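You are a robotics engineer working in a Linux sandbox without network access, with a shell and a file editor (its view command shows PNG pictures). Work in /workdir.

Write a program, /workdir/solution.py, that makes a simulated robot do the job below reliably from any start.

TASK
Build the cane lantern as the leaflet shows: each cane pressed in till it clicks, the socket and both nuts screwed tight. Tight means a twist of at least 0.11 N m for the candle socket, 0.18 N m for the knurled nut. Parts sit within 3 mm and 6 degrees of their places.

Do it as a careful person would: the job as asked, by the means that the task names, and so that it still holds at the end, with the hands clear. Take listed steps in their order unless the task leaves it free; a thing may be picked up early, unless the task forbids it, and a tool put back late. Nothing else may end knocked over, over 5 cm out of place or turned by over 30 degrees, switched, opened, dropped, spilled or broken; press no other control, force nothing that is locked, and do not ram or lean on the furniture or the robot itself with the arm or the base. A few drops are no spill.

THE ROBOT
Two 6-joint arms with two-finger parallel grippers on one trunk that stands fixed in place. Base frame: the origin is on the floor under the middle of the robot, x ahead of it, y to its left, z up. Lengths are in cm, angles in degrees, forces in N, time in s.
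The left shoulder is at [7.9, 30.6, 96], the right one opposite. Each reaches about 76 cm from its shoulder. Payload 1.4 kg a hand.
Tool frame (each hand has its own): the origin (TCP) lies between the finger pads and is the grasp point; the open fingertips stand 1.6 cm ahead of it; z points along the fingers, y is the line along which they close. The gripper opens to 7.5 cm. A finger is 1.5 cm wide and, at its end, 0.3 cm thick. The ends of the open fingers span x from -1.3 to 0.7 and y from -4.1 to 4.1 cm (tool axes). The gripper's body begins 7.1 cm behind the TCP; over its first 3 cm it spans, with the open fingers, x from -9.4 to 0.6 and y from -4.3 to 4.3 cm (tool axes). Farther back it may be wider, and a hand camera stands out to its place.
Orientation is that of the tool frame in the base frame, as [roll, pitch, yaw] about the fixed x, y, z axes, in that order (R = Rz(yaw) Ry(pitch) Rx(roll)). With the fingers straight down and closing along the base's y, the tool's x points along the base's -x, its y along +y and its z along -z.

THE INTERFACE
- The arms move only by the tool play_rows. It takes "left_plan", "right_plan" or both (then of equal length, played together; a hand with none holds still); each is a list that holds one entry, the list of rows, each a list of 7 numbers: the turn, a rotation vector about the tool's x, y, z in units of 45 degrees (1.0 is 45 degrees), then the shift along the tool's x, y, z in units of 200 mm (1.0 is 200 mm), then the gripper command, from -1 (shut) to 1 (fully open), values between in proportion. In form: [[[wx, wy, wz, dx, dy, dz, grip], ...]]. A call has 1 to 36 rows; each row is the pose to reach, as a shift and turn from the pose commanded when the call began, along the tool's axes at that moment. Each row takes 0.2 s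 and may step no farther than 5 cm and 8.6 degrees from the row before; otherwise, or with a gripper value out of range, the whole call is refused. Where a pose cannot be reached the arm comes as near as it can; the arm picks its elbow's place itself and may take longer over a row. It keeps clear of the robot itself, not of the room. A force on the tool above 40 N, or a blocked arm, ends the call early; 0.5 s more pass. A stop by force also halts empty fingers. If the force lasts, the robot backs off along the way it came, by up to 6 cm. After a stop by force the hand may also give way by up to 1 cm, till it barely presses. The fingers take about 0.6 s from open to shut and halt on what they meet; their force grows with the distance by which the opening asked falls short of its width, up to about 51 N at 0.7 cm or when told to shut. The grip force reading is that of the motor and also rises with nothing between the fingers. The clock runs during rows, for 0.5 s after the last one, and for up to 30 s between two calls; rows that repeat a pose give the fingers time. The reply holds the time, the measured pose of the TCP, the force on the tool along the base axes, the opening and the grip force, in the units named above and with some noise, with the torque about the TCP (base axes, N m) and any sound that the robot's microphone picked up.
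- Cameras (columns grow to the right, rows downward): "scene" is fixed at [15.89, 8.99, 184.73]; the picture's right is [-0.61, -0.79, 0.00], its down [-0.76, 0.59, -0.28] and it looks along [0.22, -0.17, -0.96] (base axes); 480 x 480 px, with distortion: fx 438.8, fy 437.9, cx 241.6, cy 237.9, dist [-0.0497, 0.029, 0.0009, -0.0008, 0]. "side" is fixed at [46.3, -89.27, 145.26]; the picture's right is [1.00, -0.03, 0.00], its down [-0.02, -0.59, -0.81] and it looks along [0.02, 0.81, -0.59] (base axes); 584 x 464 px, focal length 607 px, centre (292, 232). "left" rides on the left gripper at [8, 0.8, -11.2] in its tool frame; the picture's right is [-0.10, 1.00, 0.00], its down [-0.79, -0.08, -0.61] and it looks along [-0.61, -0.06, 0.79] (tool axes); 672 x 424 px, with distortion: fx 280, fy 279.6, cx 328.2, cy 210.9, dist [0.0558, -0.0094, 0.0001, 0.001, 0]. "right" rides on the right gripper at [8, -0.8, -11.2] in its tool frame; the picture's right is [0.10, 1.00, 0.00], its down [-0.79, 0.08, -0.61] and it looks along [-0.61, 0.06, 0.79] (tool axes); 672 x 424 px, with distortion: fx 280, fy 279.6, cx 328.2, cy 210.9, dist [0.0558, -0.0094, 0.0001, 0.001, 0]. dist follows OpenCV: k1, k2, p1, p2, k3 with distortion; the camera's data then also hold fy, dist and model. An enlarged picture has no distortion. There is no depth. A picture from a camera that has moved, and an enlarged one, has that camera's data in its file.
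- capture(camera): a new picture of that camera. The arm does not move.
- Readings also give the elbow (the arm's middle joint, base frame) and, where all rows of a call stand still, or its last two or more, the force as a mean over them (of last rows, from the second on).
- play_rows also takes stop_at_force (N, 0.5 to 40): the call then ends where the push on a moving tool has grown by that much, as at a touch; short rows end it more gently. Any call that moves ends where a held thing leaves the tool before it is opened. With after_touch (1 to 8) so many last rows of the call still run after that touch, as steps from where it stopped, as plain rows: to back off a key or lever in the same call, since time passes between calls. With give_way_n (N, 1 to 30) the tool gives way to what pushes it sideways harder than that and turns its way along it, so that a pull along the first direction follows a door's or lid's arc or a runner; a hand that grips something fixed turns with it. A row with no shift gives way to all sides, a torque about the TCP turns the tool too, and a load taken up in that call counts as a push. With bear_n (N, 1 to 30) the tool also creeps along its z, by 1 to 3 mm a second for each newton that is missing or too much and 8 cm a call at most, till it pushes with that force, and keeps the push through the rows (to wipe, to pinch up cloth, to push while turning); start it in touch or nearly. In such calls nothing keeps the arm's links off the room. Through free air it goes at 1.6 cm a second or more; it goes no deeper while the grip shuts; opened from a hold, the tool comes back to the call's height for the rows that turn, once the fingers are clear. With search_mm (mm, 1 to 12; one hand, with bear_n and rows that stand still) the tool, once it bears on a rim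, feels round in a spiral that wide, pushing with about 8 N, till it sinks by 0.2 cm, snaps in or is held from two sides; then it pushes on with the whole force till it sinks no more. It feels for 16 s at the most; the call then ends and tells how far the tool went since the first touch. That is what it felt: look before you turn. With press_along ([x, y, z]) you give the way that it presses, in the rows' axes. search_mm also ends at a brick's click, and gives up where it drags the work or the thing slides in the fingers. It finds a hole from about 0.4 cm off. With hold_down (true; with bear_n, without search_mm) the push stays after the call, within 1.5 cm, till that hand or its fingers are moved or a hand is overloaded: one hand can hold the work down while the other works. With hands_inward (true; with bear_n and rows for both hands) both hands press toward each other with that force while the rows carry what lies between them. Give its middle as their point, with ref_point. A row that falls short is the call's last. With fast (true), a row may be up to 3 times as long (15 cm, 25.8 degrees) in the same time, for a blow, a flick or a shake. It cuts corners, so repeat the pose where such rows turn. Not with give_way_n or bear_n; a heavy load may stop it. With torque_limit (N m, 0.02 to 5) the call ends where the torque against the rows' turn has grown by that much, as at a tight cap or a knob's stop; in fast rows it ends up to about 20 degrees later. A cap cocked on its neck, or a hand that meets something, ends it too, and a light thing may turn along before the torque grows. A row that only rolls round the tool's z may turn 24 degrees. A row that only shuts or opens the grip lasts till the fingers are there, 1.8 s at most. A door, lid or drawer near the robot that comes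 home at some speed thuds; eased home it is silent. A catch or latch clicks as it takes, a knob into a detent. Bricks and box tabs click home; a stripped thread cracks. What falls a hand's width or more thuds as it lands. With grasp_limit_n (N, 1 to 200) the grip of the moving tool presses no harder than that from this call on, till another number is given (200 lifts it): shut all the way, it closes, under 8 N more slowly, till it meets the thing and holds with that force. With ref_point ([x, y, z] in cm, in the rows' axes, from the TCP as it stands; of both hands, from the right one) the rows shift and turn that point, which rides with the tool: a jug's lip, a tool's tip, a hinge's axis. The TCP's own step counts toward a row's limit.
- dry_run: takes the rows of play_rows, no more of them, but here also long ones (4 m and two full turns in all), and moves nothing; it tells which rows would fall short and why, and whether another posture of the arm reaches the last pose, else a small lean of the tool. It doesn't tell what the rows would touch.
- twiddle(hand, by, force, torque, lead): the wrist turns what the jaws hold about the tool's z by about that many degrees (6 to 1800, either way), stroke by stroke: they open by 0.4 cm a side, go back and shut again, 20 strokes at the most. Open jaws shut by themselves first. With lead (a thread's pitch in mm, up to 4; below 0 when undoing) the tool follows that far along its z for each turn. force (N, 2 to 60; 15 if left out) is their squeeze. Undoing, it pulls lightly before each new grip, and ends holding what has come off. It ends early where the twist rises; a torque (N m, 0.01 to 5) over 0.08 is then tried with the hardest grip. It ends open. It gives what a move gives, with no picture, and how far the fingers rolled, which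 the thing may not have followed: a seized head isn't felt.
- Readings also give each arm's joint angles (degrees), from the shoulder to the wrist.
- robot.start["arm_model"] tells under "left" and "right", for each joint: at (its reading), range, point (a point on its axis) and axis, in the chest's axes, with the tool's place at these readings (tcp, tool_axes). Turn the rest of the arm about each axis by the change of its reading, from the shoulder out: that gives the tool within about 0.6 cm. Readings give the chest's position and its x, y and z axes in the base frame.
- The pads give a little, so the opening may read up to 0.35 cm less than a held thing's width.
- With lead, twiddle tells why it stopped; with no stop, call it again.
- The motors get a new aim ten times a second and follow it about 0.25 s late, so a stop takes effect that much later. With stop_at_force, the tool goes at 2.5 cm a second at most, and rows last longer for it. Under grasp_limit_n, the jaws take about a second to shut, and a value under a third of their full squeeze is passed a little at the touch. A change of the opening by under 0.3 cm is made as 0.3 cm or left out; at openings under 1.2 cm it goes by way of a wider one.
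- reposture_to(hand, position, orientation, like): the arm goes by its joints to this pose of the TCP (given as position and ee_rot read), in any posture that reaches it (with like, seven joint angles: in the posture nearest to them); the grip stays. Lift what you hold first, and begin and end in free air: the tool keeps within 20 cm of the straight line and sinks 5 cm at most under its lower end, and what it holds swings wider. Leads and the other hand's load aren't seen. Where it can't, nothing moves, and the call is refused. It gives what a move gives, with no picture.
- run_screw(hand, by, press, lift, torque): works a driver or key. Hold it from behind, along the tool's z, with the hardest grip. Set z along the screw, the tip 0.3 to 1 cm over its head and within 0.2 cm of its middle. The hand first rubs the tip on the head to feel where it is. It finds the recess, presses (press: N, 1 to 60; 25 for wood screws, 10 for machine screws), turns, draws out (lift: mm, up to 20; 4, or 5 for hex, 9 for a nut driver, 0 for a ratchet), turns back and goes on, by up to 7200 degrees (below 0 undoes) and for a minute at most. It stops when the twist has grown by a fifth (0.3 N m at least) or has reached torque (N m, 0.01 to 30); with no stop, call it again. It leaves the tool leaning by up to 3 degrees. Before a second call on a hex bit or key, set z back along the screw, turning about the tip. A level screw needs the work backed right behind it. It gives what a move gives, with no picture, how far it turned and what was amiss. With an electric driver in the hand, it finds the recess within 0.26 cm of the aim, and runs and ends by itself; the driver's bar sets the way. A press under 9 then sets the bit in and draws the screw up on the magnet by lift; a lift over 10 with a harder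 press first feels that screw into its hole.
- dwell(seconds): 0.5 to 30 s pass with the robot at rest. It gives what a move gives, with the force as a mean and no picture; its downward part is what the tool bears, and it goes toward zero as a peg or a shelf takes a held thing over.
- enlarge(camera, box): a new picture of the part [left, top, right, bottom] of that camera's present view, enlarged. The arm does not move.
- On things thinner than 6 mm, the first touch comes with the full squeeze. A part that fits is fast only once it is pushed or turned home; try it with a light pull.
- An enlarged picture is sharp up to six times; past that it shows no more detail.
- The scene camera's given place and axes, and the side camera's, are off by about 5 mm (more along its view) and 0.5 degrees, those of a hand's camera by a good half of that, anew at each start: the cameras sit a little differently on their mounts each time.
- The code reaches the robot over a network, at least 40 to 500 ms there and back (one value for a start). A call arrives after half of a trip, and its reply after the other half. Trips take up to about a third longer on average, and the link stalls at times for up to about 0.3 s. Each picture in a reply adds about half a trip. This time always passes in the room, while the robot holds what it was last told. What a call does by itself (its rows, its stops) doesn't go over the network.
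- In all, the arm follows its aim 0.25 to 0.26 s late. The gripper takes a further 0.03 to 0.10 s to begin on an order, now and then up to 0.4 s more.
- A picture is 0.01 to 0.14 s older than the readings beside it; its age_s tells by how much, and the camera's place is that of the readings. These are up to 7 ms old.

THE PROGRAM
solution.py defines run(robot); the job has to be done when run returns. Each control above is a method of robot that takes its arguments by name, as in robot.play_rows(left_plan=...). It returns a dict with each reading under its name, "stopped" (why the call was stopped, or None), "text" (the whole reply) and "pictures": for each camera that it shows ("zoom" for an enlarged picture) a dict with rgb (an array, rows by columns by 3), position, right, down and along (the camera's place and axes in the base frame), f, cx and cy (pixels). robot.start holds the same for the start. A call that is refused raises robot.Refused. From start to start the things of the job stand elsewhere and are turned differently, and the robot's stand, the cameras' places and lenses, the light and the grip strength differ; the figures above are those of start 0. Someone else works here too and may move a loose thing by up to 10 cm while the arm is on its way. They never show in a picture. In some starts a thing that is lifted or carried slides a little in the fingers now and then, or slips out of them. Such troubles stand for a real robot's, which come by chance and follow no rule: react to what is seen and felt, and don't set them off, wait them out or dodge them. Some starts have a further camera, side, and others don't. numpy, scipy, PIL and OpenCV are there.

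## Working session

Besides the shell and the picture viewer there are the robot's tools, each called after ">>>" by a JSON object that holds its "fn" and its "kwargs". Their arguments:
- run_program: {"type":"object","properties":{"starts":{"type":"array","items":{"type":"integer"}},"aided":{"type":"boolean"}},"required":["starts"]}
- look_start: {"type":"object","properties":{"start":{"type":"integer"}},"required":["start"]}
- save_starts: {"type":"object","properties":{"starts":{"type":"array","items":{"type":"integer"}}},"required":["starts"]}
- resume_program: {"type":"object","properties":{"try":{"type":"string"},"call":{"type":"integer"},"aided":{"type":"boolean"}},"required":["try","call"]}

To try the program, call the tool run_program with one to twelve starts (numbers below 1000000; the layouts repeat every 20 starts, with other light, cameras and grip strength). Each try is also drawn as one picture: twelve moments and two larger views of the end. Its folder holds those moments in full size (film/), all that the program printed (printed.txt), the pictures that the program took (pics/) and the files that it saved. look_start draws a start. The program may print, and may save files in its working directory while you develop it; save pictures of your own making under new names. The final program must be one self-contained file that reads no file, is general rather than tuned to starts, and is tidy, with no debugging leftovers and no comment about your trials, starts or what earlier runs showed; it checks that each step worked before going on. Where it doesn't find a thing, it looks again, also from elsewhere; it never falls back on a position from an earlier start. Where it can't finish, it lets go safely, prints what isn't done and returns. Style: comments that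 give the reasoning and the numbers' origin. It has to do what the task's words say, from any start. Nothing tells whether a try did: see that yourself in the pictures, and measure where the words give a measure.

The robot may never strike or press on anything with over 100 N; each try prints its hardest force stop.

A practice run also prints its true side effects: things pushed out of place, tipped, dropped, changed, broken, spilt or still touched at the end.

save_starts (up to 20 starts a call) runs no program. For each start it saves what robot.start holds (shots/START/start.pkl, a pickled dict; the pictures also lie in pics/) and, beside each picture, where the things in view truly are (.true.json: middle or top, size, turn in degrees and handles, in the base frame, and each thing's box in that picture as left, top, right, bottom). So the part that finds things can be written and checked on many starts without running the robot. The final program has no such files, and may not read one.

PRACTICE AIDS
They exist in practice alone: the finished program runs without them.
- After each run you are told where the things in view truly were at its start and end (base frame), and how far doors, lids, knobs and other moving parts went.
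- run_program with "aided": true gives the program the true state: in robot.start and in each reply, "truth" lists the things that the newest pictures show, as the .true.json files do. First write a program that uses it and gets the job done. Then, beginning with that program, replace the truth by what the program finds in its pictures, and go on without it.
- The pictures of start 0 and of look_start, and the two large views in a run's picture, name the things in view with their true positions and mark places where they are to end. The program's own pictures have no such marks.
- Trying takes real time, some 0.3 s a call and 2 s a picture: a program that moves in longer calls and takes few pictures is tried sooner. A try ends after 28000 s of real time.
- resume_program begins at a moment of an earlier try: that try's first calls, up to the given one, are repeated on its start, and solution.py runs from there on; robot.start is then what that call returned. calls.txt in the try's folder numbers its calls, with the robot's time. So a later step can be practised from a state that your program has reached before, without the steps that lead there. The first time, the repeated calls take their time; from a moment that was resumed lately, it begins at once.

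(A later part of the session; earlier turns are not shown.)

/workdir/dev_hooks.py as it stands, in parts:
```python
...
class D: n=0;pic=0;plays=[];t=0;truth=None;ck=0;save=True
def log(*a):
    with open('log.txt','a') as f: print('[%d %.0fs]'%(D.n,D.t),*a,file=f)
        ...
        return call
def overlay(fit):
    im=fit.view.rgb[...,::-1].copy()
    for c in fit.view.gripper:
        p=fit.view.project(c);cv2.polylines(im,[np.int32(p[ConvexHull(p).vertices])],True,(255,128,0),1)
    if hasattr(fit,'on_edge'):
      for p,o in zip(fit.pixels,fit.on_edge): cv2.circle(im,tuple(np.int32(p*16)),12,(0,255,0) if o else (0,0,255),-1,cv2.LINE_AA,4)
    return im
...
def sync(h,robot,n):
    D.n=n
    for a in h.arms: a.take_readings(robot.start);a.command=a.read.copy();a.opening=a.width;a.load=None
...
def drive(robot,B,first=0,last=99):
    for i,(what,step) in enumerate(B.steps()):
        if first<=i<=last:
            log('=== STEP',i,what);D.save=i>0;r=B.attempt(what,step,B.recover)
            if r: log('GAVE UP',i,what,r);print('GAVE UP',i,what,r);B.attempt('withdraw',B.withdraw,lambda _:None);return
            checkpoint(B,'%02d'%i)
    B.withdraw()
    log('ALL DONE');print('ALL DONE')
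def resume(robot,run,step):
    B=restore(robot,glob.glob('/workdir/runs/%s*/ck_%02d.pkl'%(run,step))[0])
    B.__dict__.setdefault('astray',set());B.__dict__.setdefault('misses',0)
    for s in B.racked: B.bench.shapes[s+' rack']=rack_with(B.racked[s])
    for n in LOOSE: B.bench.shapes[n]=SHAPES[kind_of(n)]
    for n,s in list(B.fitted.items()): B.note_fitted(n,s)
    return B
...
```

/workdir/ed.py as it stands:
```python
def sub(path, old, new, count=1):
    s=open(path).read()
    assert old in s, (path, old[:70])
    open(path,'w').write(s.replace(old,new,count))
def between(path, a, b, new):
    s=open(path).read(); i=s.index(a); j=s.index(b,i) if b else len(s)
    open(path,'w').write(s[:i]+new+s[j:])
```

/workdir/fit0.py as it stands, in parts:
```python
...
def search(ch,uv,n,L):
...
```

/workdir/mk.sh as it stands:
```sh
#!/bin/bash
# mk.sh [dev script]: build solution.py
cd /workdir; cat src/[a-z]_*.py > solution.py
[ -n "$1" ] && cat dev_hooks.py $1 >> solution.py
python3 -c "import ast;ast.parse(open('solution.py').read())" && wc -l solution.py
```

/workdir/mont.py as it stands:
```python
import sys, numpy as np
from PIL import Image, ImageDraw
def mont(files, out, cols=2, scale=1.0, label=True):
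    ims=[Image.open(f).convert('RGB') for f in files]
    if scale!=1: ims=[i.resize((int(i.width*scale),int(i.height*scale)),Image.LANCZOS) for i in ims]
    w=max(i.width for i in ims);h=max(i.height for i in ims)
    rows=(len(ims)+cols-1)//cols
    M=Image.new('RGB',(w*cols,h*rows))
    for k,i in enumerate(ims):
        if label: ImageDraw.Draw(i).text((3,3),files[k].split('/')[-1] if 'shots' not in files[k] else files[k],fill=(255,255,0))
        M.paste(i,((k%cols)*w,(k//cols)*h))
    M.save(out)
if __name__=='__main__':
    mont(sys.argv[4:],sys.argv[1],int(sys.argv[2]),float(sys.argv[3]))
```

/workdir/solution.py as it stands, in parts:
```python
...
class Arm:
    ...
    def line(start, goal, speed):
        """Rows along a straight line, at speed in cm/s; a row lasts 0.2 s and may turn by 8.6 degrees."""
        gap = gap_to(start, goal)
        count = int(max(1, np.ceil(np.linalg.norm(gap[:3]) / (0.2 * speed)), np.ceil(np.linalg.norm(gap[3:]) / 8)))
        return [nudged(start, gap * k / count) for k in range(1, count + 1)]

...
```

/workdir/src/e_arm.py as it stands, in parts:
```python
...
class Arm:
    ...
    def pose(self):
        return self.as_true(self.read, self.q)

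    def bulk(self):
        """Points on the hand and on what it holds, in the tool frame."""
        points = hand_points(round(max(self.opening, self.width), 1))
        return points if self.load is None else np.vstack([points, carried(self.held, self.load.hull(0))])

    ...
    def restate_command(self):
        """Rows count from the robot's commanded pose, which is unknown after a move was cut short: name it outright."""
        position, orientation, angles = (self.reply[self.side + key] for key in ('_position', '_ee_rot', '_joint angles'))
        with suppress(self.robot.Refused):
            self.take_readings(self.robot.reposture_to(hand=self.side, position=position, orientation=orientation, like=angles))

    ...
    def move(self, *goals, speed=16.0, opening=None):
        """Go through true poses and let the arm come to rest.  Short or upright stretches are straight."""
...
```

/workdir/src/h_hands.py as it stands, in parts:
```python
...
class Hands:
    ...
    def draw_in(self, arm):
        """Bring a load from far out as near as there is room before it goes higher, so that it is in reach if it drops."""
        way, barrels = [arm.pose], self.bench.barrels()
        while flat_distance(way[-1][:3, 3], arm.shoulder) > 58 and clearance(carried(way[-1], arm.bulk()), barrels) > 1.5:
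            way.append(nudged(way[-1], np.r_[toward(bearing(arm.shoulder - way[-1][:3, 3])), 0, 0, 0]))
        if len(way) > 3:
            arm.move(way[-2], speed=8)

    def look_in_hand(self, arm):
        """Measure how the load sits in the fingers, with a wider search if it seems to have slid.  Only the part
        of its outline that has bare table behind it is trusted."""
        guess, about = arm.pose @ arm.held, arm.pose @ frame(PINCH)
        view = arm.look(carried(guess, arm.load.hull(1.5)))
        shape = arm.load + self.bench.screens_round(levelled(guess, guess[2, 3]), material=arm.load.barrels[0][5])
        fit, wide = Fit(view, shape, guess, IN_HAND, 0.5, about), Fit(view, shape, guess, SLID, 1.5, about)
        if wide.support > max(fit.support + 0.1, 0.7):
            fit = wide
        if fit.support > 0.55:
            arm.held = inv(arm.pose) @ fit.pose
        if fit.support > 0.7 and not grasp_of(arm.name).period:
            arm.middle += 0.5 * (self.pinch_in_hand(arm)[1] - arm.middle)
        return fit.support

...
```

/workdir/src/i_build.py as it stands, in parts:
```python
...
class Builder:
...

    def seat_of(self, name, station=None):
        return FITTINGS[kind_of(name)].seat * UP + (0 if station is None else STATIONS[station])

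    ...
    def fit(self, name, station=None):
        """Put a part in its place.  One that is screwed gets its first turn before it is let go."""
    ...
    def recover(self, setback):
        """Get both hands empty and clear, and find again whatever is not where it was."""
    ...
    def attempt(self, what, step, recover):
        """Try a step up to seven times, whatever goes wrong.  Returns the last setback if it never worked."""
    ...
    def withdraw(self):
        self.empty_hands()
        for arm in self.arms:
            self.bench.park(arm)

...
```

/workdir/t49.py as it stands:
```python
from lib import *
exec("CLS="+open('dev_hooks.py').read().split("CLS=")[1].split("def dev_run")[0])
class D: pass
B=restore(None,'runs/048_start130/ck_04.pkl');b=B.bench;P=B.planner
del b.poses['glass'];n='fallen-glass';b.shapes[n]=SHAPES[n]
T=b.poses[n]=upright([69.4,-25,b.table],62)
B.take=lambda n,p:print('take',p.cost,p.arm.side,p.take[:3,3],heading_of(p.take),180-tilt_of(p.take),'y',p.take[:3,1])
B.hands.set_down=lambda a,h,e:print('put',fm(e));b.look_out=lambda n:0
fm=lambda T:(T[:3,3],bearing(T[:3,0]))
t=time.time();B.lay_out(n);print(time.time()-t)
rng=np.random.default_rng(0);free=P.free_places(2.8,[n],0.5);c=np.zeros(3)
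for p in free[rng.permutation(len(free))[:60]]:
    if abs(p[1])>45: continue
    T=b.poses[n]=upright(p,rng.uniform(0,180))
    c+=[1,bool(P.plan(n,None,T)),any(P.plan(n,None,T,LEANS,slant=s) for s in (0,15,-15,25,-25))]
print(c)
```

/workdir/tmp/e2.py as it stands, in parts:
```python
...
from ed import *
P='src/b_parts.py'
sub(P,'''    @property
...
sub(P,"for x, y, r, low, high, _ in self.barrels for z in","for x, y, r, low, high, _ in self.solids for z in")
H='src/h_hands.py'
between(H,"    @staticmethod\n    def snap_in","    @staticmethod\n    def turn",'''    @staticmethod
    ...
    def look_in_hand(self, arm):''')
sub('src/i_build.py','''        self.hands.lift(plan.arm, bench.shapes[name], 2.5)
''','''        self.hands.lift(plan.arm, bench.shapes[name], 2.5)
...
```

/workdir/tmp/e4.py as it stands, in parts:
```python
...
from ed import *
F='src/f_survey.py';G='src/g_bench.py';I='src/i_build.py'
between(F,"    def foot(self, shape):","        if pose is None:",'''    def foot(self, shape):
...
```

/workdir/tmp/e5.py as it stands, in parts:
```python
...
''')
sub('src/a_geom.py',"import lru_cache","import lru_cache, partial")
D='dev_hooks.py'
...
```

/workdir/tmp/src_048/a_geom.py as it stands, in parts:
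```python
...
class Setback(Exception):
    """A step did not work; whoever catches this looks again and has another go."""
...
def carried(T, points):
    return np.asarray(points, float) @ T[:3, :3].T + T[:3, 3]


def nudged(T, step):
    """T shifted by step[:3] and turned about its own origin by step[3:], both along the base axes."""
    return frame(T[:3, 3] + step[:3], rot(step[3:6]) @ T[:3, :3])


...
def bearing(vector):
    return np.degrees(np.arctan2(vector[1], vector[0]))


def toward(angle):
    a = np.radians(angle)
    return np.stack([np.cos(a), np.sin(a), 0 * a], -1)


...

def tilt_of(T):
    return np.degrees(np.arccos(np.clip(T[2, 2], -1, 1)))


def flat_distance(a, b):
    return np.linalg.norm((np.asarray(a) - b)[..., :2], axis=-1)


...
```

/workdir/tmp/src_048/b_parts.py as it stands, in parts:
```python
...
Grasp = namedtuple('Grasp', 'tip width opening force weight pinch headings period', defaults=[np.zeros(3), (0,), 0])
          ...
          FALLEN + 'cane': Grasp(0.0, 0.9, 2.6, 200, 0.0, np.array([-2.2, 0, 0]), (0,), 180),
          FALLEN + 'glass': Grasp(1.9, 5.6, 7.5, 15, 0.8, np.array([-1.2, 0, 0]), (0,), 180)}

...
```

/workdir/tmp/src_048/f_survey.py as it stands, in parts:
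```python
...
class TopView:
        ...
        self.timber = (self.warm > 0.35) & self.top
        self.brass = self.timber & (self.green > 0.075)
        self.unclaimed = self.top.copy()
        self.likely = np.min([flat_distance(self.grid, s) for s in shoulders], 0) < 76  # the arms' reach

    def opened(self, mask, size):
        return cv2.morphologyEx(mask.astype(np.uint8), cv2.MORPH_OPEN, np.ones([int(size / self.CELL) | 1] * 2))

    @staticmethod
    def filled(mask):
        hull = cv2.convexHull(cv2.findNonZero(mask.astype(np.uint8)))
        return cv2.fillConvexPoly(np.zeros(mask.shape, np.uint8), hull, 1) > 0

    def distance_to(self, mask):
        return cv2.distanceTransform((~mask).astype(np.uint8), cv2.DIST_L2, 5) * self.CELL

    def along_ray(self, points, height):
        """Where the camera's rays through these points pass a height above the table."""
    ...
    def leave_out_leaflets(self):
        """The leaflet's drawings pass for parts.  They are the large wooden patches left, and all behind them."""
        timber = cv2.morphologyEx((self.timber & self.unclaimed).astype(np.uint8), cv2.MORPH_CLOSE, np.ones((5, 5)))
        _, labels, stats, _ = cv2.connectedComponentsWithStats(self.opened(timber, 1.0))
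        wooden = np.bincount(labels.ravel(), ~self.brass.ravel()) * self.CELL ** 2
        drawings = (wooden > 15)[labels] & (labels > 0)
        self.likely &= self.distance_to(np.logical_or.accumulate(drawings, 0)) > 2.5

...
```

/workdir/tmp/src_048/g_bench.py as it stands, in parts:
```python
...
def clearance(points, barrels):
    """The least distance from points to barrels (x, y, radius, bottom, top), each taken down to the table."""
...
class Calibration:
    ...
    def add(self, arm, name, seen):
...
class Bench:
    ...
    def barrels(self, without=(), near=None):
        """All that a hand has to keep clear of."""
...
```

```bash
cd /workdir && cat > x22.py <<'E'
@dev_run
def run(robot):
    B=resume(robot,'048_start130',4);sync(B,robot,400);del B.bench.poses['glass'];B.astray.add('glass')
    for a in B.arms: a.restate_command()
    B.recover(Setback('x'));drive(robot,B,5,5)
E
bash mk.sh x22.py
```

```text
2269 solution.py
```

>>> {"fn": "resume_program", "kwargs": {"try": "048_start130", "call": 400, "aided": true}}

```text
start 130: the program ran to its end; ended at 852 s after 31 calls; force stops 0; side effects: none; picture: runs/049_start130/film.png
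truly, at the start (base frame, cm): lantern foot middle [52.7, -12.8, 79.0], turned -30.0 degrees; short candle middle [67.4, -29.5, 75.9], turned 67.0 degrees; lantern glass middle [61.9, 3.6, 77.8], turned -151.0 degrees; lantern ring middle [42.6, 10.0, 74.7], turned 96.0 degrees; candle socket middle [31.8, -17.9, 75.5], turned 70.0 degrees; lantern cane middle [34.5, 23.0, 78.7], turned -90.0 degrees; lantern cane middle [38.3, 23.0, 78.7], turned -90.0 degrees; lantern cane middle [42.1, 23.0, 78.7], turned -90.0 degrees; lantern cane middle [45.9, 23.0, 78.7], turned -90.0 degrees; lantern cane middle [49.7, 23.0, 78.7], turned -90.0 degrees; lantern cane middle [53.5, 23.0, 78.7], turned -90.0 degrees; lantern cane middle [34.5, -39.0, 78.7], turned -90.0 degrees; lantern cane middle [38.3, -39.0, 78.7], turned -90.0 degrees; lantern cane middle [42.1, -39.0, 78.7], turned -90.0 degrees; lantern cane middle [45.9, -39.0, 78.7], turned -90.0 degrees; lantern cane middle [49.7, -39.0, 78.7], turned -90.0 degrees
truly, at the end (base frame, cm): lantern foot middle [34.8, 7.2, 79.0], turned -1.0 degrees; short candle middle [34.8, 7.2, 79.2], turned 123.0 degrees; lantern glass middle [69.2, -26.1, 76.8], turned -27.0 degrees; lantern ring middle [67.7, 27.3, 74.7], turned 96.0 degrees; candle socket middle [34.8, 7.2, 77.3], turned 144.0 degrees; lantern cane middle [34.5, 23.0, 78.7], turned -90.0 degrees; lantern cane middle [38.3, 23.0, 78.7], turned -90.0 degrees; lantern cane middle [42.1, 23.0, 78.7], turned -90.0 degrees; lantern cane middle [45.9, 23.0, 78.7], turned -90.0 degrees; lantern cane middle [49.7, 23.0, 78.7], turned -90.0 degrees; lantern cane middle [53.5, 23.0, 78.7], turned -90.0 degrees; lantern cane middle [34.5, -39.0, 78.7], turned -90.0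 degrees; lantern cane middle [38.3, -39.0, 78.7], turned -90.0 degrees; lantern cane middle [42.1, -39.0, 78.7], turned -90.0 degrees; lantern cane middle [45.9, -39.0, 78.7], turned -90.0 degrees; lantern cane middle [49.7, -39.0, 78.7], turned -90.0 degrees
```

```bash
cd /workdir && tail -42 runs/049_start130/log.txt | cut -c1-200
```

```text
[426 843s]   steer z 76.42 miss [-0.06  0.01  0.    0.08 -0.09  0.08]
[427 844s]   steer z 76.02 miss [ 0.04 -0.01  0.13  0.05 -0.23  0.15]
[428 847s]   grip (0, 15) width 5.53
[429 849s]    carry fallen-glass top 12.1 to [ 60.77 -24.67]
[430 851s]    play_rows {'stopped': 'stopped in row 4 (right hand): the held thing left the tool; the commanded pose is now the measured one', 'stopped in row 4 (right hand)': 'the held thing left the
[431 852s] Traceback (most recent call last):
  File "solution.py", line 2175, in run
    try: body(spy)
         ~~~~^^^^^
  File "solution.py", line 2269, in run
    B.recover(Setback('x'));drive(robot,B,5,5)
    ~~~~~~~~~^^^^^^^^^^^^^^
  File "solution.py", line 2191, in g
    r=f(*a,**k)
  File "solution.py", line 2053, in recover
    self.stand_up(name)
    ~~~~~~~~~~~~~^^^^^^
  File "solution.py", line 2191, in g
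    r=f(*a,**k)
  File "solution.py", line 1991, in stand_up
    self.lay_out(fallen)
    ~~~~~~~~~~~~^^^^^^^^
  File "solution.py", line 2191, in g
    r=f(*a,**k)
  File "solution.py", line 2040, in lay_out
    self.hands.set_down(plan.arm, plan.put, end)
    ~~~~~~~~~~~~~~~~~~~^^^^^^^^^^^^^^^^^^^^^^^^^
  File "solution.py", line 1533, in set_down
    self.bench.travel(arm, raised(goal, 1.8))
    ~~~~~~~~~~~~~~~~~^^^^^^^^^^^^^^^^^^^^^^^^
  File "solution.py", line 1184, in travel
    arm.move(*up, up[-1], down[0], speed=12 if arm.load else 18, opening=opening)  # a pause keeps the corner sharp
    ~~~~~~~~^^^^^^^^^^^^^^^^^^^^^^^^^^^^^^^^^^^^^^^^^^^^^^^^^^^^^^^^^^^^^^^^^^^^^
  File "solution.py", line 2262, in _move
    return _mv(s,*g,**k)
  File "solution.py", line 750, in move
    self.run_rows(rows[1:] + rows[-1:] * (2 + int(speed / 6)))
    ~~~~~~~~~~~~~^^^^^^^^^^^^^^^^^^^^^^^^^^^^^^^^^^^^^^^^^^^^^
  File "solution.py", line 738, in run_rows
    raise Setback('a move was cut short')
<run_path>.Setback: a move was cut short
```

```bash
cd /workdir && head -32 runs/049_start130/log.txt | cut -c1-220; sed -n '420,432p' runs/049_start130/calls.txt | cut -c1-200; python3 mont.py tmp/m.png 3 0.9 runs/049_start130/f04{1,2}*.jpg runs/049_start130/film/1[01]*.png | tail -1
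```

```text
[402 808s] recover> SETBACK Setback('x') [('right', None, 3.74, None), ('left', None, 7.49, None)] 
[411 808s]   scene_views
[412 808s]   TRUTH foot [34.8, 7.2] z74.0 y-1.0 t0; candle [34.8, 7.2] z77.2 y123.0 t0; glass [69.0, -25.2] z72.9 y-29.0 t90; ring [67.7, 27.3] z74.0 y96.0 t0; socket [34.8, 7.2] z75.8 y144.0 t0
[412 808s]   found {'glass': (68.9, -24.5)}
[414 816s]    fit f0414_1.jpg r2.8 sup 0.33 n 157 step [-1.49 -1.4   0.34  0.02  0.01  0.  ]
[414 816s]    fit f0414_2.jpg r2.8 sup 0.39 n 159 step [ 0.51  0.07  0.48 -0.04 -0.02 -0.  ]
[414 816s]    fit f0414_3.jpg r2.8 sup 0.33 n 159 step [-0.05  0.03 -0.04 -0.01 -0.   -0.  ]
[416 823s]    fit f0416_4.jpg r2.8 sup 0.42 n 159 step [ 2.22 -0.18  0.08 -0.02  0.04 -0.01]
[416 823s]    fit f0416_5.jpg r2.8 sup 0.45 n 159 step [ 0.72  0.12  0.04  0.01  0.   -0.  ]
[416 823s]    fit f0416_6.jpg r2.8 sup 0.44 n 159 step [-0.16  0.09  0.08 -0.02  0.03 -0.  ]
[417 823s]   TRUTH foot [34.8, 7.2] z74.0 y-1.0 t0; candle [34.8, 7.2] z77.2 y123.0 t0; glass [69.0, -25.2] z72.9 y-29.0 t90; ring [67.7, 27.3] z74.0 y96.0 t0; socket [34.8, 7.2] z75.8 y144.0 t0
[417 823s]   found {'fallen-glass': (68.2, -25.3)}
[419 830s]    fit f0419_7.jpg r5.2 sup 0.80 n 147 step [  0.54  -1.26  -0.51  -0.    -0.06 -13.24]
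[419 830s]    fit f0419_8.jpg r5.2 sup 0.45 n 155 step [ 0.11 -0.47 -0.25  0.   -0.02 -2.29]
[419 830s]    fit f0419_9.jpg r5.2 sup 0.36 n 157 step [-0.1  -0.12  0.08  0.    0.01  0.73]
[419 830s]   spot fallen-glass [ 69.52 -25.15  73.5 ] yaw 61.8 tilt 0.1 TRUE [69.0, -25.2] z[72.9, 80.6] yaw -29.0 tilt 90
[419 830s]   seek glass -> fallen-glass
[419 830s] stand_up> glass
[419 830s] lay_out> fallen-glass
[419 830s] approach> right fallen-glass [ 68.26 -26.64  77.41] heading 62 lean 47
[422 837s]    fit f0422_10.jpg r5.2 sup 0.88 n 116 step [-0.1   0.28 -0.7   0.    0.08 -1.08]
[422 837s]   spot fallen-glass [ 69.22 -25.11  73.3 ] yaw 60.7 tilt 0.1 TRUE [69.0, -25.2] z[72.9, 80.6] yaw -29.0 tilt 90
[424 841s]   steer z 78.02 miss [ 0.16 -0.    0.33  0.11 -0.42  0.11]
[425 842s]   steer z 77.02 miss [-0.01 -0.02 -0.    0.06 -0.17  0.12]
[426 843s]   steer z 76.42 miss [-0.06  0.01  0.    0.08 -0.09  0.08]
[427 844s]   steer z 76.02 miss [ 0.04 -0.01  0.13  0.05 -0.23  0.15]
[428 847s]   grip (0, 15) width 5.53
[429 849s]    carry fallen-glass top 12.1 to [ 60.77 -24.67]
[430 851s]    play_rows {'stopped': 'stopped in row 4 (right hand): the held thing left the tool; the commanded pose is now the measured one', 'stopped in row 4 (right hand)': 'the held thing left the tool; the commanded
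[431 852s] Traceback (most recent call last):
  File "solution.py", line 2175, in run
    try: body(spy)
420 835.4 s play_rows
421 837.3 s play_rows
422 837.4 s enlarge
423 838.9 s play_rows
424 841.1 s play_rows
425 842.4 s play_rows
426 843.4 s play_rows
427 844.4 s play_rows
428 846.7 s play_rows
429 848.7 s play_rows
430 850.8 s play_rows
431 851.6 s reposture_to
```

View /workdir/tmp/m.png

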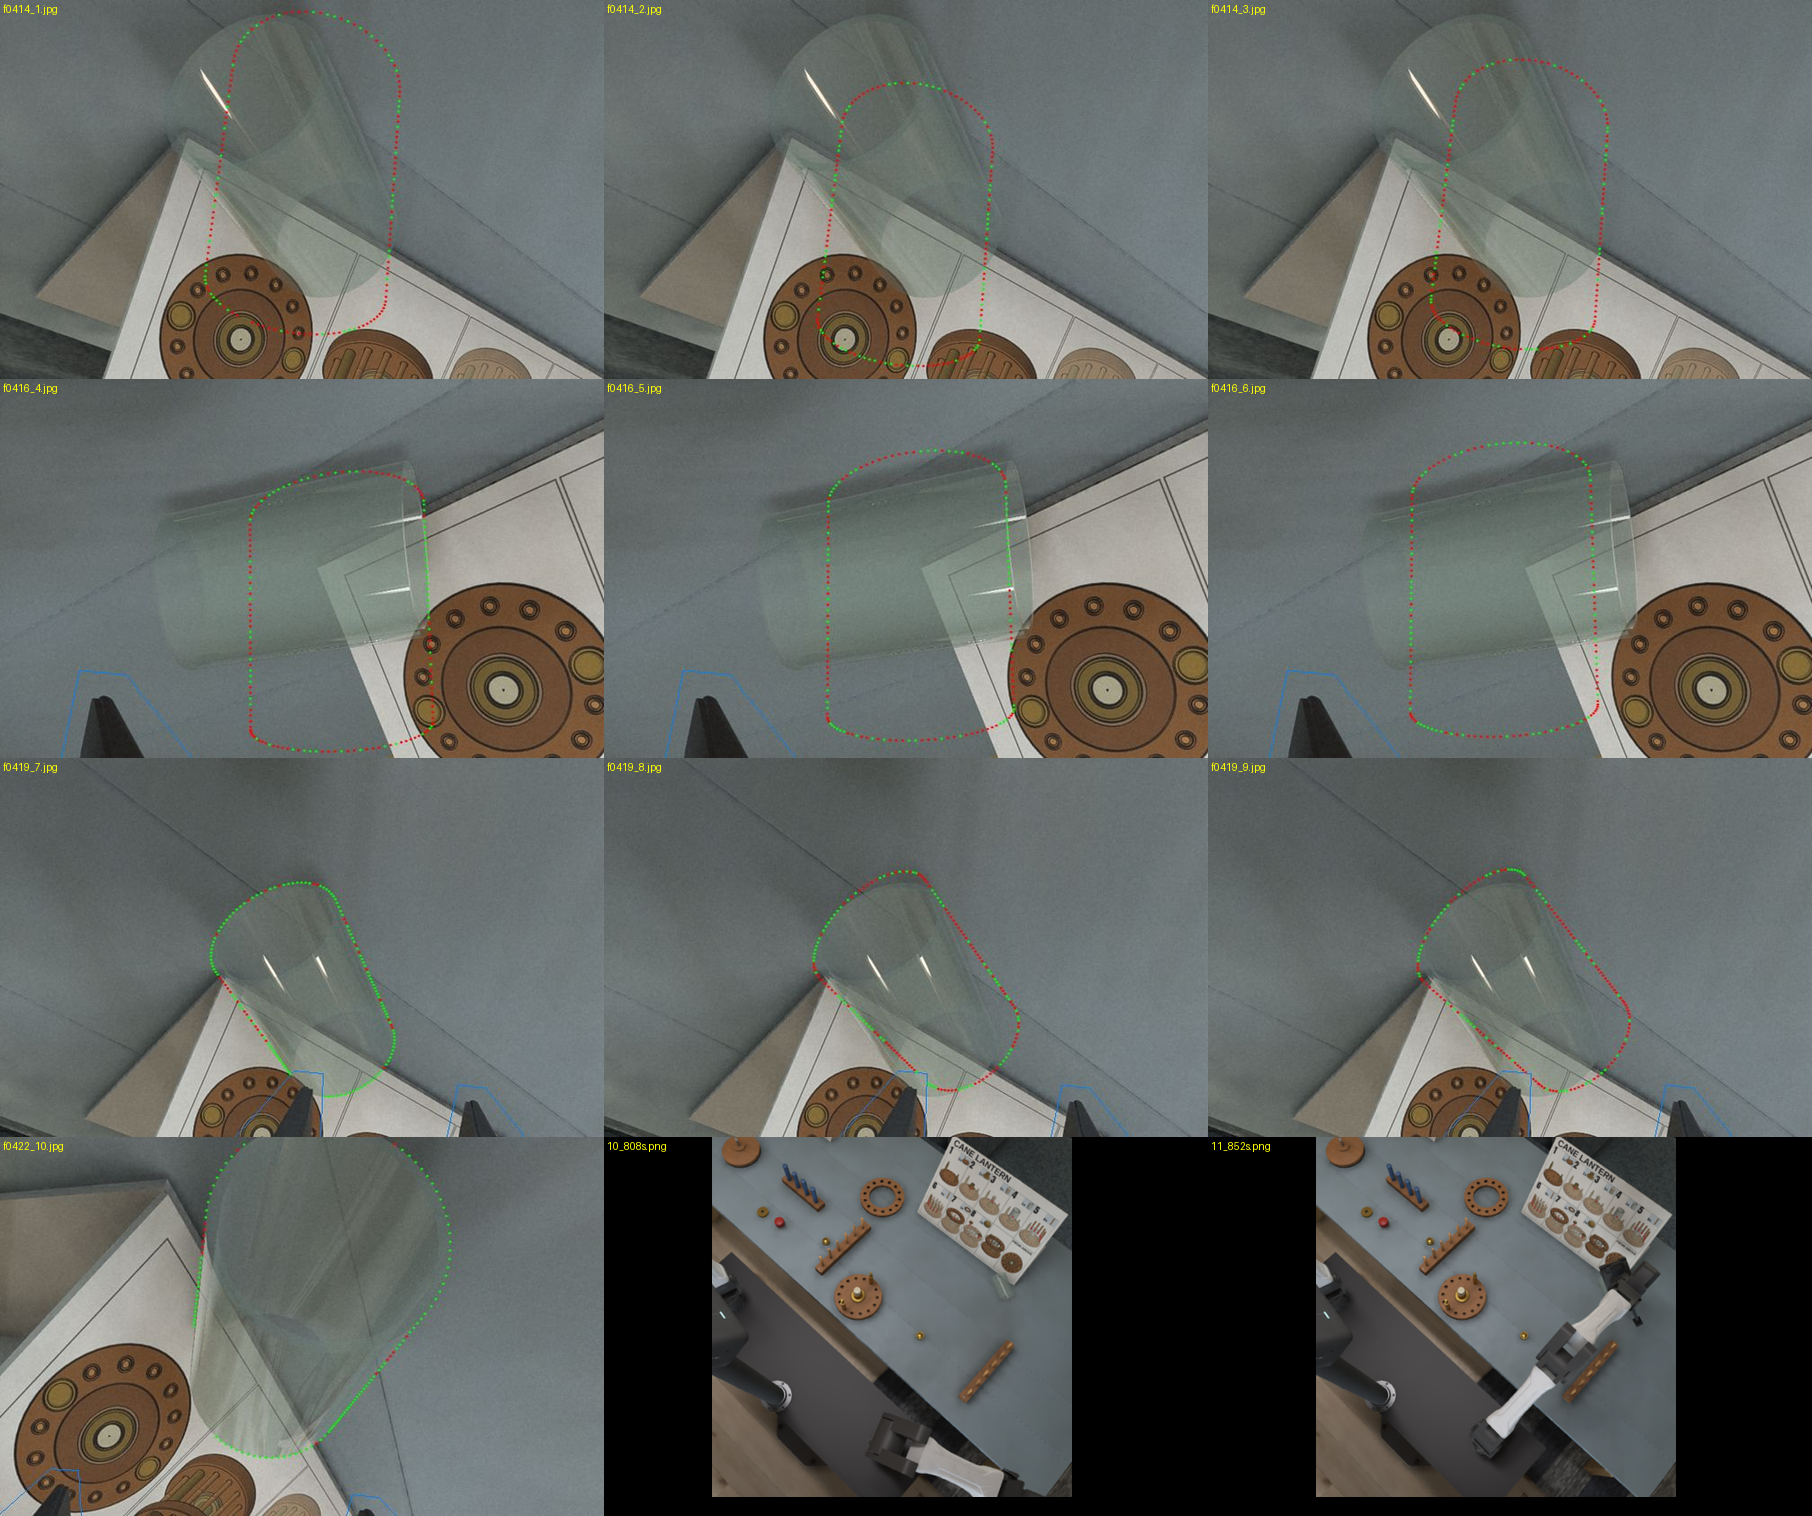

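```bash
cd /workdir && python3 - <<'E'
from ed import *
between('src/h_hands.py','        way, barrels = [arm.pose], self.bench.barrels()\n','    def look_in_hand','''        goal, barrels = arm.pose, self.bench.barrels()
        while flat_distance(goal[:3, 3], arm.shoulder) > 58:
            nearer = nudged(goal, np.r_[toward(bearing(arm.shoulder - goal[:3, 3])), 0, 0, 0])
            before, after = (clearance(carried(T, arm.bulk()), barrels) for T in (goal, nearer))
            if after <= min(before, 1.5):
                break
            goal = nearer
        if flat_distance(goal[:3, 3], arm.pose[:3, 3]) > 1.5:
            arm.move(goal, speed=8)

''')
sub('src/b_parts.py',"FALLEN + 'glass': Grasp(1.9, 5.6, 7.5, 15, 0.8, np.array([-1.2, 0, 0])","FALLEN + 'glass': Grasp(1.4, 5.6, 7.5, 15, 0.8, np.array([-0.8, 0, 0])")
E
python3 t49.py
cat > x22.py <<'E'
@dev_run
def run(robot):
    B=resume(robot,'048_start130',4);sync(B,robot,400);del B.bench.poses['glass'];B.astray.add('glass')
    for a in B.arms: a.restate_command()
    def step():
        if 'glass' not in B.bench.poses: raise Setback('x')
        B.fit('glass')
    print(B.attempt('glass',step,B.recover));B.withdraw()
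E
bash mk.sh x22.py
```

```text
take 8.097396694809056 right [ 68.34 -26.14  76.91] 62.0 46.92048285812905 y [-0.85  0.45 -0.26]
put (array([ 62.65, -24.9 ,  74.  ]), np.float64(5.151732687081644))
1.5848286151885986
[55. 44. 54.]
2276 solution.py
```

>>> {"fn": "resume_program", "kwargs": {"try": "048_start130", "call": 400, "aided": true}}

```text
start 130: the program ran to its end; ended at 1060 s after 143 calls; force stops 0; side effects: none; picture: runs/050_start130/film.png
truly, at the start (base frame, cm): lantern foot middle [52.7, -12.8, 79.0], turned -30.0 degrees; short candle middle [67.4, -29.5, 75.9], turned 67.0 degrees; lantern glass middle [61.9, 3.6, 77.8], turned -151.0 degrees; lantern ring middle [42.6, 10.0, 74.7], turned 96.0 degrees; candle socket middle [31.8, -17.9, 75.5], turned 70.0 degrees; lantern cane middle [34.5, 23.0, 78.7], turned -90.0 degrees; lantern cane middle [38.3, 23.0, 78.7], turned -90.0 degrees; lantern cane middle [42.1, 23.0, 78.7], turned -90.0 degrees; lantern cane middle [45.9, 23.0, 78.7], turned -90.0 degrees; lantern cane middle [49.7, 23.0, 78.7], turned -90.0 degrees; lantern cane middle [53.5, 23.0, 78.7], turned -90.0 degrees; lantern cane middle [34.5, -39.0, 78.7], turned -90.0 degrees; lantern cane middle [38.3, -39.0, 78.7], turned -90.0 degrees; lantern cane middle [42.1, -39.0, 78.7], turned -90.0 degrees; lantern cane middle [45.9, -39.0, 78.7], turned -90.0 degrees; lantern cane middle [49.7, -39.0, 78.7], turned -90.0 degrees
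truly, at the end (base frame, cm): lantern foot middle [34.8, 7.2, 79.0], turned -1.0 degrees; short candle middle [34.8, 7.2, 79.2], turned 123.0 degrees; lantern glass middle [34.8, 7.2, 79.6], turned 96.0 degrees; lantern ring middle [67.7, 27.3, 74.7], turned 96.0 degrees; candle socket middle [34.8, 7.2, 77.3], turned 144.0 degrees; lantern cane middle [34.5, 23.0, 78.7], turned -90.0 degrees; lantern cane middle [38.3, 23.0, 78.7], turned -90.0 degrees; lantern cane middle [42.1, 23.0, 78.7], turned -90.0 degrees; lantern cane middle [45.9, 23.0, 78.7], turned -90.0 degrees; lantern cane middle [49.7, 23.0, 78.7], turned -90.0 degrees; lantern cane middle [53.5, 23.0, 78.7], turned -90.0 degrees; lantern cane middle [34.5, -39.0, 78.7], turned -90.0 degrees; lantern cane middle [38.3, -39.0, 78.7], turned -90.0 degrees; lantern cane middle [42.1, -39.0, 78.7], turned -90.0 degrees; lantern cane middle [45.9, -39.0, 78.7], turned -90.0 degrees; lantern cane middle [49.7, -39.0, 78.7], turned -90.0 degrees
Setback at glass: x.
Setback at glass: the glass is not where it was.
None
```

```bash
cd /workdir && grep -vE " steer |   fit |scene_views|TRUTH" runs/050_start130/log.txt | cut -c1-210 | tail -56
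```

```text
[402 808s] recover> SETBACK Setback('x') [('right', None, 3.74, None), ('left', None, 7.49, None)] attempt>step>
[412 808s]   found {'glass': (68.9, -24.5)}
[417 822s]   found {'fallen-glass': (68.2, -25.3)}
[419 830s]   spot fallen-glass [ 69.49 -25.19  73.42] yaw 61.6 tilt 0.1 TRUE [69.0, -25.2] z[72.9, 80.6] yaw -29.0 tilt 90
[419 830s]   seek glass -> fallen-glass
[419 830s] stand_up> glass
[419 830s] lay_out> fallen-glass
[419 830s] approach> right fallen-glass [ 68.42 -26.32  76.91] heading 62 lean 47
[422 837s]   spot fallen-glass [ 69.23 -25.12  73.29] yaw 60.8 tilt 0.1 TRUE [69.0, -25.2] z[72.9, 80.6] yaw -29.0 tilt 90
[428 847s]   grip (0, 15) width 5.56
[430 851s]    carry fallen-glass top 12.1 to [ 61.08 -24.67]
[433 858s]   look_in_hand fallen-glass sup 0.83 [ 62.96 -24.57  76.25] yaw 4.6 tilt 0.1 pinch [0.26 0.35 1.55] mid -0.01 TRUE [62.5, -24.7] z[75.6, 83.4] yaw -85.0 tilt 90
[442 868s]   grip (7.5,) width 7.46
[445 876s]   spot fallen-glass [ 62.87 -25.1   73.6 ] yaw 6.0 tilt 0.0 TRUE [62.5, -25.2] z[72.9, 80.7] yaw -84.0 tilt 90
[445 876s] approach> right fallen-glass [ 61.37 -25.25  76.96] heading 6 lean 45
[448 882s]   spot fallen-glass [ 62.86 -24.93  73.43] yaw 5.3 tilt 0.1 TRUE [62.5, -25.2] z[72.9, 80.7] yaw -84.0 tilt 90
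[455 893s]   grip (0, 15) width 5.49
[457 897s]    carry glass top 5.8 to [ 47.5  -24.86]
[460 905s]   look_in_hand glass sup 0.76 [ 47.51 -24.88  75.68] yaw 95.5 tilt 1.0 pinch [-0.23 -0.03 -0.07] mid -0.02 TRUE [47.2, -25.2] z[75.6, 83.3] yaw 62.0 tilt 179
[467 913s]   grip (7.5,) width 7.49
[468 915s]   stand_up glass [ 47.53 -24.88  74.  ] yaw 95.8 tilt 0.0
[471 928s]   spot foot [35.31  7.35 74.05] yaw 178.8 tilt 0.1 TRUE [34.8, 7.2] z[74.0, 84.0] yaw -1.0 tilt 0
[474 940s]   spot glass [ 47.7  -25.02  73.67] yaw 95.8 tilt 0.1 TRUE [47.3, -25.2] z[74.0, 81.6] yaw 62.0 tilt 180
[474 940s] approach> right glass [ 47.53 -25.03  81.08] heading 6 lean 10
[477 948s] recover> SETBACK Lost('the glass is not where it was') [('right', None, 7.49, None), ('left', None, 7.49, None)] attempt>step>fit>fetch>take>approach>spot>best_fit>
[488 952s]   found {'glass': (40.9, -29.7)}
[490 961s]   spot glass [ 40.95 -30.11  73.76] yaw -0.0 tilt 0.1 TRUE [40.5, -30.3] z[74.0, 81.6] yaw 52.0 tilt 180
[491 961s]   found {'fallen-glass': (41.0, -29.8)}
[495 972s]   seek glass -> glass
[498 983s]   spot foot [35.3   7.34 74.06] yaw 178.8 tilt 0.1 TRUE [34.8, 7.2] z[74.0, 84.0] yaw -1.0 tilt 0
[501 995s]   spot glass [ 40.98 -30.1   73.74] yaw 0.0 tilt 0.1 TRUE [40.5, -30.3] z[74.0, 81.6] yaw 52.0 tilt 180
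[501 995s] approach> right glass [ 40.81 -30.1   81.08] heading 0 lean 10
[504 1003s]   spot glass [ 41.08 -30.29  73.91] yaw 0.0 tilt 0.1 TRUE [40.5, -30.3] z[74.0, 81.6] yaw 52.0 tilt 180
[510 1012s]   grip (0, 15) width 5.53
[511 1014s] lower_into> right glass [35.17  7.22 82.88] heading 44 lean 10
[511 1014s]   stand_off shift [  9.   -15.    -5.15] low 3.0
[511 1014s]    carry glass top 3.0 to [44.15 -7.78]
[513 1018s]   look_in_hand glass sup 0.79 [44.23 -7.92 77.1 ] yaw 43.5 tilt 0.6 pinch [ 0.13 -0.03  1.49] mid -0.02 TRUE [43.8, -8.2] z[77.2, 84.8] yaw 96.0 tilt 180
[514 1018s]   spot foot [35.2   7.5  73.91] yaw 179.2 tilt 0.0 TRUE [34.8, 7.2] z[74.0, 84.0] yaw -1.0 tilt 0
[514 1018s]    carry glass top 12.1 to [35.1   7.41]
[517 1025s]   spot foot [35.39  7.41 74.02] yaw 178.9 tilt 0.1 TRUE [34.8, 7.2] z[74.0, 84.0] yaw -1.0 tilt 0
[521 1030s]   spot foot [35.36  7.36 73.97] yaw 178.8 tilt 0.1 TRUE [34.8, 7.2] z[74.0, 84.0] yaw -1.0 tilt 0
[527 1037s]   press 3 z 76.17 miss [ 0.   -0.    0.07 -0.24 -0.22  0.08] F [0.9, 0.2, 2.4]
[528 1038s]   sounded glass [-0.03  0.    0.07]
[538 1049s]   press 3 z 75.78 miss [ 0.    0.01 -0.13  0.16 -0.08  0.16] F [0.9, 1.2, 1.2]
[538 1049s]   sink glass -0.11
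[538 1049s]   lower_into height -0.11
[540 1052s]   grip (7.5,) width 7.49
[542 1054s]   after glass TRUE [34.8, 7.2] z[75.8, 83.4] yaw 96.0 tilt 180 TRUE [34.8, 7.2] z[74.0, 84.0] yaw -1.0 tilt 0
```

```bash
cd /workdir && bash mk.sh && python3 - <<'E'
import ast,re,collections
s=open('solution.py').read();t=ast.parse(s)
defs=set()
for n in ast.walk(t):
    if isinstance(n,(ast.FunctionDef,ast.ClassDef)): defs.add(n.name)
    if isinstance(n,(ast.Import,ast.ImportFrom)): defs|={(a.asname or a.name) for a in n.names}
    if isinstance(n,ast.Name) and isinstance(n.ctx,ast.Store): defs.add(n.id)
    if isinstance(n,ast.Attribute) and isinstance(n.ctx,ast.Store): defs.add(n.attr)
loads=collections.Counter([n.id for n in ast.walk(t) if isinstance(n,ast.Name) and isinstance(n.ctx,ast.Load)]+[n.attr for n in ast.walk(t) if isinstance(n,ast.Attribute) and isinstance(n.ctx,ast.Load)])
print('unused',sorted(d for d in defs if not loads[d]))
for f in ast.walk(t):
    if isinstance(f,ast.FunctionDef):
        used={n.id for n in ast.walk(f) if isinstance(n,ast.Name) and isinstance(n.ctx,ast.Load)}
        un=[a.arg for a in f.args.args if a.arg not in used]+[n.id for n in ast.walk(f) if isinstance(n,ast.Name) and isinstance(n.ctx,ast.Store) and n.id not in used and n.id!='_']
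        if un: print(f.name,un)
print('long',collections.Counter(len(l)//5*5 for l in s.splitlines() if len(l)>120))
print([l.strip() for l in s.splitlines() if re.search(r'open\(|pickle|truth|trial|\bruns?\b|start \d|debug|print\(',l)])
for i,l in enumerate(s.splitlines()):
    if l.startswith('# -----'): print(i,repr(s.splitlines()[i-2][:30]),repr(s.splitlines()[i-1]),l[-40:])
E
```

```text
2111 solution.py
unused ['LIGHT', 'WARM', '_', '__add__', 'run', 'tilt_of']
leave_out_leaflets ['stats']
let_go ['self']
seat_of ['self']
long Counter({120: 20, 125: 17, 130: 5, 135: 2})
["print('Setback at %s: %s.' % (what, trouble))", 'def run(robot):', "print('The hands could not be drawn clear.')", "print('Stopped because %s.  Not done: %s.' % (setback, ', '.join(what for what, _ in steps)))", "print('The lantern is built.')"]
31 '' '' ------------------------------- geometry
112 '' '' ------------------------------ the parts
244 '    return GRASPS[kind_of(name' '' ------------------------------- pictures
325 '' '' -- fitting a part's outline to a picture
483 '' '' -------------------------------- one arm
788 '        self.play([self.comman' '' --------- finding the parts on the table
965 '' '' ---------------------- what stands where
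1334 '' '' ------------ choosing how to hold a part
1440 '' '' --------------------- taking and putting
1695 '' '' -------------------------------- the job
```

```bash
cd /workdir && python3 - <<'E'
from ed import *
sub('src/a_geom.py','''def tilt_of(T):
    return np.degrees(np.arccos(np.clip(T[2, 2], -1, 1)))


''','')
T="def tilt_of(T): return np.degrees(np.arccos(np.clip(T[2, 2], -1, 1)))\n"
sub('dev_hooks.py','def log(*a):',T+'def log(*a):');sub('lib.py','def overlay(',T+'def overlay(')
sub('src/f_survey.py','_, labels, stats, _ = cv2.connectedComponentsWithStats(self.opened(timber, 1.0))','_, labels = cv2.connectedComponents(self.opened(timber, 1.0))')
sub('src/i_build.py','    def seat_of(self, name, station=None):','    @staticmethod\n    def seat_of(name, station=None):')
import glob
for i,f in enumerate(sorted(glob.glob('src/[a-z]_*.py'))):
    s=open(f).read().strip('\n')+'\n'
    open(f,'w').write(('\n\n' if i else '')+s)
E
bash mk.sh; awk 'length>125{print FILENAME":"FNR": "$0}' src/*.py
```

```text
2110 solution.py
src/b_parts.py:27:         return Shape(self.barrels + other.barrels, self.holes + other.holes, self.screens + other.screens, self.block, self.laid)
src/b_parts.py:94:     block = Shape(screens=[(x, 0, 1.6, 0, RACK_TOP, WOOD) for x in np.linspace(-10.6, 10.6, 15)], block=(*RACK_SIZE, RACK_TOP))
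src/d_fit.py:119:         small = cv2.GaussianBlur(cv2.resize(self.view.tones, None, fx=shrink, fy=shrink, interpolation=cv2.INTER_AREA), (0, 0), 1)
src/e_arm.py:193:         view.gripper = [carried(pose, corners) for corners in (BODY, *(finger_corners(opening, side, 0.2) for side in (-1, 1)))]
src/e_arm.py:220:             self.take_readings(self.robot.reposture_to(hand=self.side, position=position, orientation=orientation, like=angles))
src/e_arm.py:235:         effort = np.cumsum(np.maximum(np.linalg.norm(gaps[:, :3], axis=1) / (0.2 * speed), np.linalg.norm(gaps[:, 3:], axis=1) / 7))
src/g_bench.py:114:         top.claim(Shape(screens=[(x, y, radius, 0, top.LEVEL, NOTHING) for x, y, radius, *_ in others]), upright(self.table * UP))
src/g_bench.py:140:                 self.travel(arm, hand_pose(np.r_[(arm.shoulder + reach * toward(heading))[:2], self.table + 22], heading, 10))
src/g_bench.py:257:         return shape + (RING_WALL if arm.name == 'ring' else arm.load).at(carried(inv(pose) @ arm.pose, arm.held[:3, 3])).as_screen()
src/g_bench.py:291:         shifts = np.array([[x, y, room - lowest] for x, y, room in product(range(-24, 25, 3), range(-24, 25, 3), (3, 7, 12))])
src/g_bench.py:292:         costs = (flat_distance(shifts, 0) + flat_distance(near[:3, 3] + shifts, arm.pose[:3, 3]) / 2 + 2 * (shifts[:, 2] + lowest)) / 80
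src/g_bench.py:368:             chosen.append(max(options, key=lambda o: min(np.linalg.norm((o[1] - c[1]) * [1, 1, 1, 1, 1, 0.5]) for c in chosen)))
src/h_hands.py:36:         room = min(min(clearance(carried(T, points), around) for T in way), bulk[points[:, 2] < -5, 2].min() - self.bench.table)
src/h_hands.py:86:                     put = self.stroke(worth, arm, name, end, hold, rise) if worth else self.best_way(arm, name, end, hold, rise)
src/h_hands.py:126:         hand = frame(moved[:3, 3], rot((heading_of(moved) - heading_of(hand)) * UP) @ hand[:3, :3]) @ frame([0, -arm.middle, 0])
src/h_hands.py:155:         pinches = [carried(arm.held @ upright(0, yaw), grasp.pinch + grasp.tip * UP) for yaw in np.arange(0, 359, grasp.period or 360)]
src/h_hands.py:334:         rows = [arm.sprung(arm.as_read(axis @ upright(0, -angle) @ inv(axis) @ hand), -press * UP, PINCH) for angle in angles]
src/i_build.py:191:         nuts = sorted((part for part in self.loose() if kind_of(part) == 'nut'), key=lambda part: self.bench.poses[part][1, 3])
src/i_build.py:223:         plan = self.planner.plan(name, levelled(bench.poses[marker], bench.table) @ frame(place), self.on_lantern(seat), arms=[arm])
```

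```bash
cd /workdir && cp solution.py tmp/before.py && python3 - <<'E'
import glob,ast,io,tokenize
# break over-long lines inside brackets, aligned with the bracket that is open there
def breaks(line):
    stack=[];out=[]
    try:
        for t in tokenize.generate_tokens(io.StringIO(line.strip()+'\n').readline):
            col=t.start[1]+len(line)-len(line.lstrip())
            if t.string in('(','[','{'): stack.append(col+1)
            elif t.string in(')',']','}'): stack and stack.pop()
            elif stack and t.string==',' and line[col+1]==' ': out.append((len(stack),1,col+1,stack[-1]))
            elif stack and t.string in('for','+','/') and line[col-1]==' ': out.append((len(stack),0 if t.string=='for' else 2,col-1,stack[-1]))
    except tokenize.TokenError: pass
    return out
for f in sorted(glob.glob('src/[a-z]_*.py')):
    L=[]
    for l in open(f).read().split('\n'):
        if len(l)>120 and '"""' not in l and '#' not in l:
            c=[b for b in breaks(l) if b[2]<=120 and b[3]+len(l)-b[2]-1<=120 and b[2]-b[3]>12]
            if c:
                d,k,at,ind=min(c,key=lambda b:(b[0],b[1],-b[2]));new=[l[:at],' '*ind+l[at+1:]];L+=new;print('\n'.join(new));continue
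            print('!!',f,l)
        L.append(l)
    open(f,'w').write('\n'.join(L))
E
bash mk.sh; python3 -c "
import ast;print(ast.dump(ast.parse(open('solution.py').read()))==ast.dump(ast.parse(open('tmp/before.py').read())))"
```

```text
        return Shape(self.barrels + other.barrels, self.holes + other.holes, self.screens + other.screens, self.block,
                     self.laid)
RING_WALL = Shape(screens=[(x, y, 1.65, 0, RING_HEIGHT, WOOD)
                           for x, y, _ in STATION_RADIUS * toward(np.arange(0, 360, 12))])
    block = Shape(screens=[(x, 0, 1.6, 0, RACK_TOP, WOOD) for x in np.linspace(-10.6, 10.6, 15)],
                  block=(*RACK_SIZE, RACK_TOP))
!! src/d_fit.py         self.points, self.pixels, self.normals, self.materials = points[seen], pixels[seen], normals[seen], materials[seen]
        small = cv2.GaussianBlur(cv2.resize(self.view.tones, None, fx=shrink, fy=shrink, interpolation=cv2.INTER_AREA),
                                 (0, 0), 1)
    points += [[x, y, -11.2] + 1.6 * side * axis for x, y in ((8, -0.8), (8, 0.8)) for axis in np.eye(3)
               for side in (-1, 1)]
        view.gripper = [carried(pose, corners)
                        for corners in (BODY, *(finger_corners(opening, side, 0.2) for side in (-1, 1)))]
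!! src/e_arm.py             fell_short = 'out of reach' in self.reply['text'] and np.linalg.norm((self.read - self.command)[:3, 3]) > 1.5
        position, orientation, angles = (self.reply[self.side + key]
                                         for key in ('_position', '_ee_rot', '_joint angles'))
            self.take_readings(self.robot.reposture_to(hand=self.side, position=position, orientation=orientation,
                                                       like=angles))
        way = [nudged(self.forward(a + (b - a) * s)[0], ends[0] * (1 - s) + ends[1] * s)
               for s in np.linspace(0, 1, 201)]
        effort = np.cumsum(np.maximum(np.linalg.norm(gaps[:, :3], axis=1) / (0.2 * speed),
                                      np.linalg.norm(gaps[:, 3:], axis=1) / 7))
            return self.mean_over(image, lambda x,
                                  y: (np.abs(c * x + s * y) < length) & (np.abs(c * y - s * x) < width))
        top.claim(Shape(screens=[(x, y, radius, 0, top.LEVEL, NOTHING) for x, y, radius, *_ in others]),
                  upright(self.table * UP))
                self.travel(arm, hand_pose(np.r_[(arm.shoulder + reach * toward(heading))[:2], self.table + 22],
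                                           heading, 10))
        return arm.way_up(pose, max(self.table + room - carried(pose, arm.bulk() if bulk is None else bulk)[:, 2].min(),
                                    0))
        return shape + (RING_WALL if arm.name == 'ring' else arm.load).at(carried(inv(pose) @ arm.pose,
                                                                                  arm.held[:3, 3])).as_screen()
        return Shape(screens=[(*carried(inv(pose), [x, y, pose[2, 3]])[:2], r, low - pose[2, 3], high - pose[2, 3],
                               material)
        shifts = np.array([[x, y, room - lowest]
                           for x, y, room in product(range(-24, 25, 3), range(-24, 25, 3), (3, 7, 12))])
        costs = (flat_distance(shifts, 0) + flat_distance(near[:3, 3] + shifts, arm.pose[:3, 3]) / 2
                 + 2 * (shifts[:, 2] + lowest)) / 80
            chosen.append(max(options, key=lambda o: min(np.linalg.norm((o[1] - c[1]) * [1, 1, 1, 1, 1, 0.5])
                                                         for c in chosen)))
            return arm.slack(nudged(hand, np.r_[rise * UP + farther * toward(bearing(pinch - arm.shoulder)), 0, 0,
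                                                0])) >= 0
        room = min(min(clearance(carried(T, points), around) for T in way),
                   bulk[points[:, 2] < -5, 2].min() - self.bench.table)
                    put = self.stroke(worth, arm, name, end, hold, rise) if worth else self.best_way(arm, name, end,
                                                                                                     hold, rise)
                    best = min(best, Plan(take[0] + put[0] + lean_cost(lean), arm, take[1], *put[1:]),
                               key=lambda p: p.cost)
        hand = frame(moved[:3, 3],
                     rot((heading_of(moved) - heading_of(hand)) * UP) @ hand[:3, :3]) @ frame([0, -arm.middle, 0])
        pinches = [carried(arm.held @ upright(0, yaw), grasp.pinch + grasp.tip * UP)
                   for yaw in np.arange(0, 359, grasp.period or 360)]
        outside = nudged(above, np.r_[3.9 * toward(bearing((above @ arm.held - bench.poses[marker])[:3, 3])) + UP, 0, 0,
                                      0])
!! src/h_hands.py         if kind_of(arm.name) == 'cane' and arm.slack(outside) > 3 and clearance(way, bench.barrels(near=above[:3, 3])) > 1:
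        rows = [arm.sprung(arm.as_read(axis @ upright(0, -angle) @ inv(axis) @ hand), -press * UP, PINCH)
                for angle in angles]
        return {name: flat_distance(places, self.bench.poses[name][:3, 3]) < PLATE_RADIUS + SHAPES[kind_of(name)].radius
                + 2
        posts = sorted((k for k in POSTS if STATIONS[k, 0] not in taken),
                       key=lambda k: self.on_lantern(STATIONS[k])[1, 3])
        nuts = sorted((part for part in self.loose() if kind_of(part) == 'nut'),
                      key=lambda part: self.bench.poses[part][1, 3])
        plan = self.planner.plan(name, levelled(bench.poses[marker], bench.table) @ frame(place), self.on_lantern(seat),
                                 arms=[arm])
        for slant, place, arm in product(slants, places[np.argsort(flat_distance(places, start[:3, 3]))][::8],
                                         self.arms):
                ('starting nut 1', partial(self.fit_nut, 'nut 1')), ('tightening nut 1',
                                                                     partial(self.tighten, 'nut 1')),
                ('starting nut 2', partial(self.fit_nut, 'nut 2')), ('tightening nut 2',
                                                                     partial(self.tighten, 'nut 2'))]
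2144 solution.py
True
```

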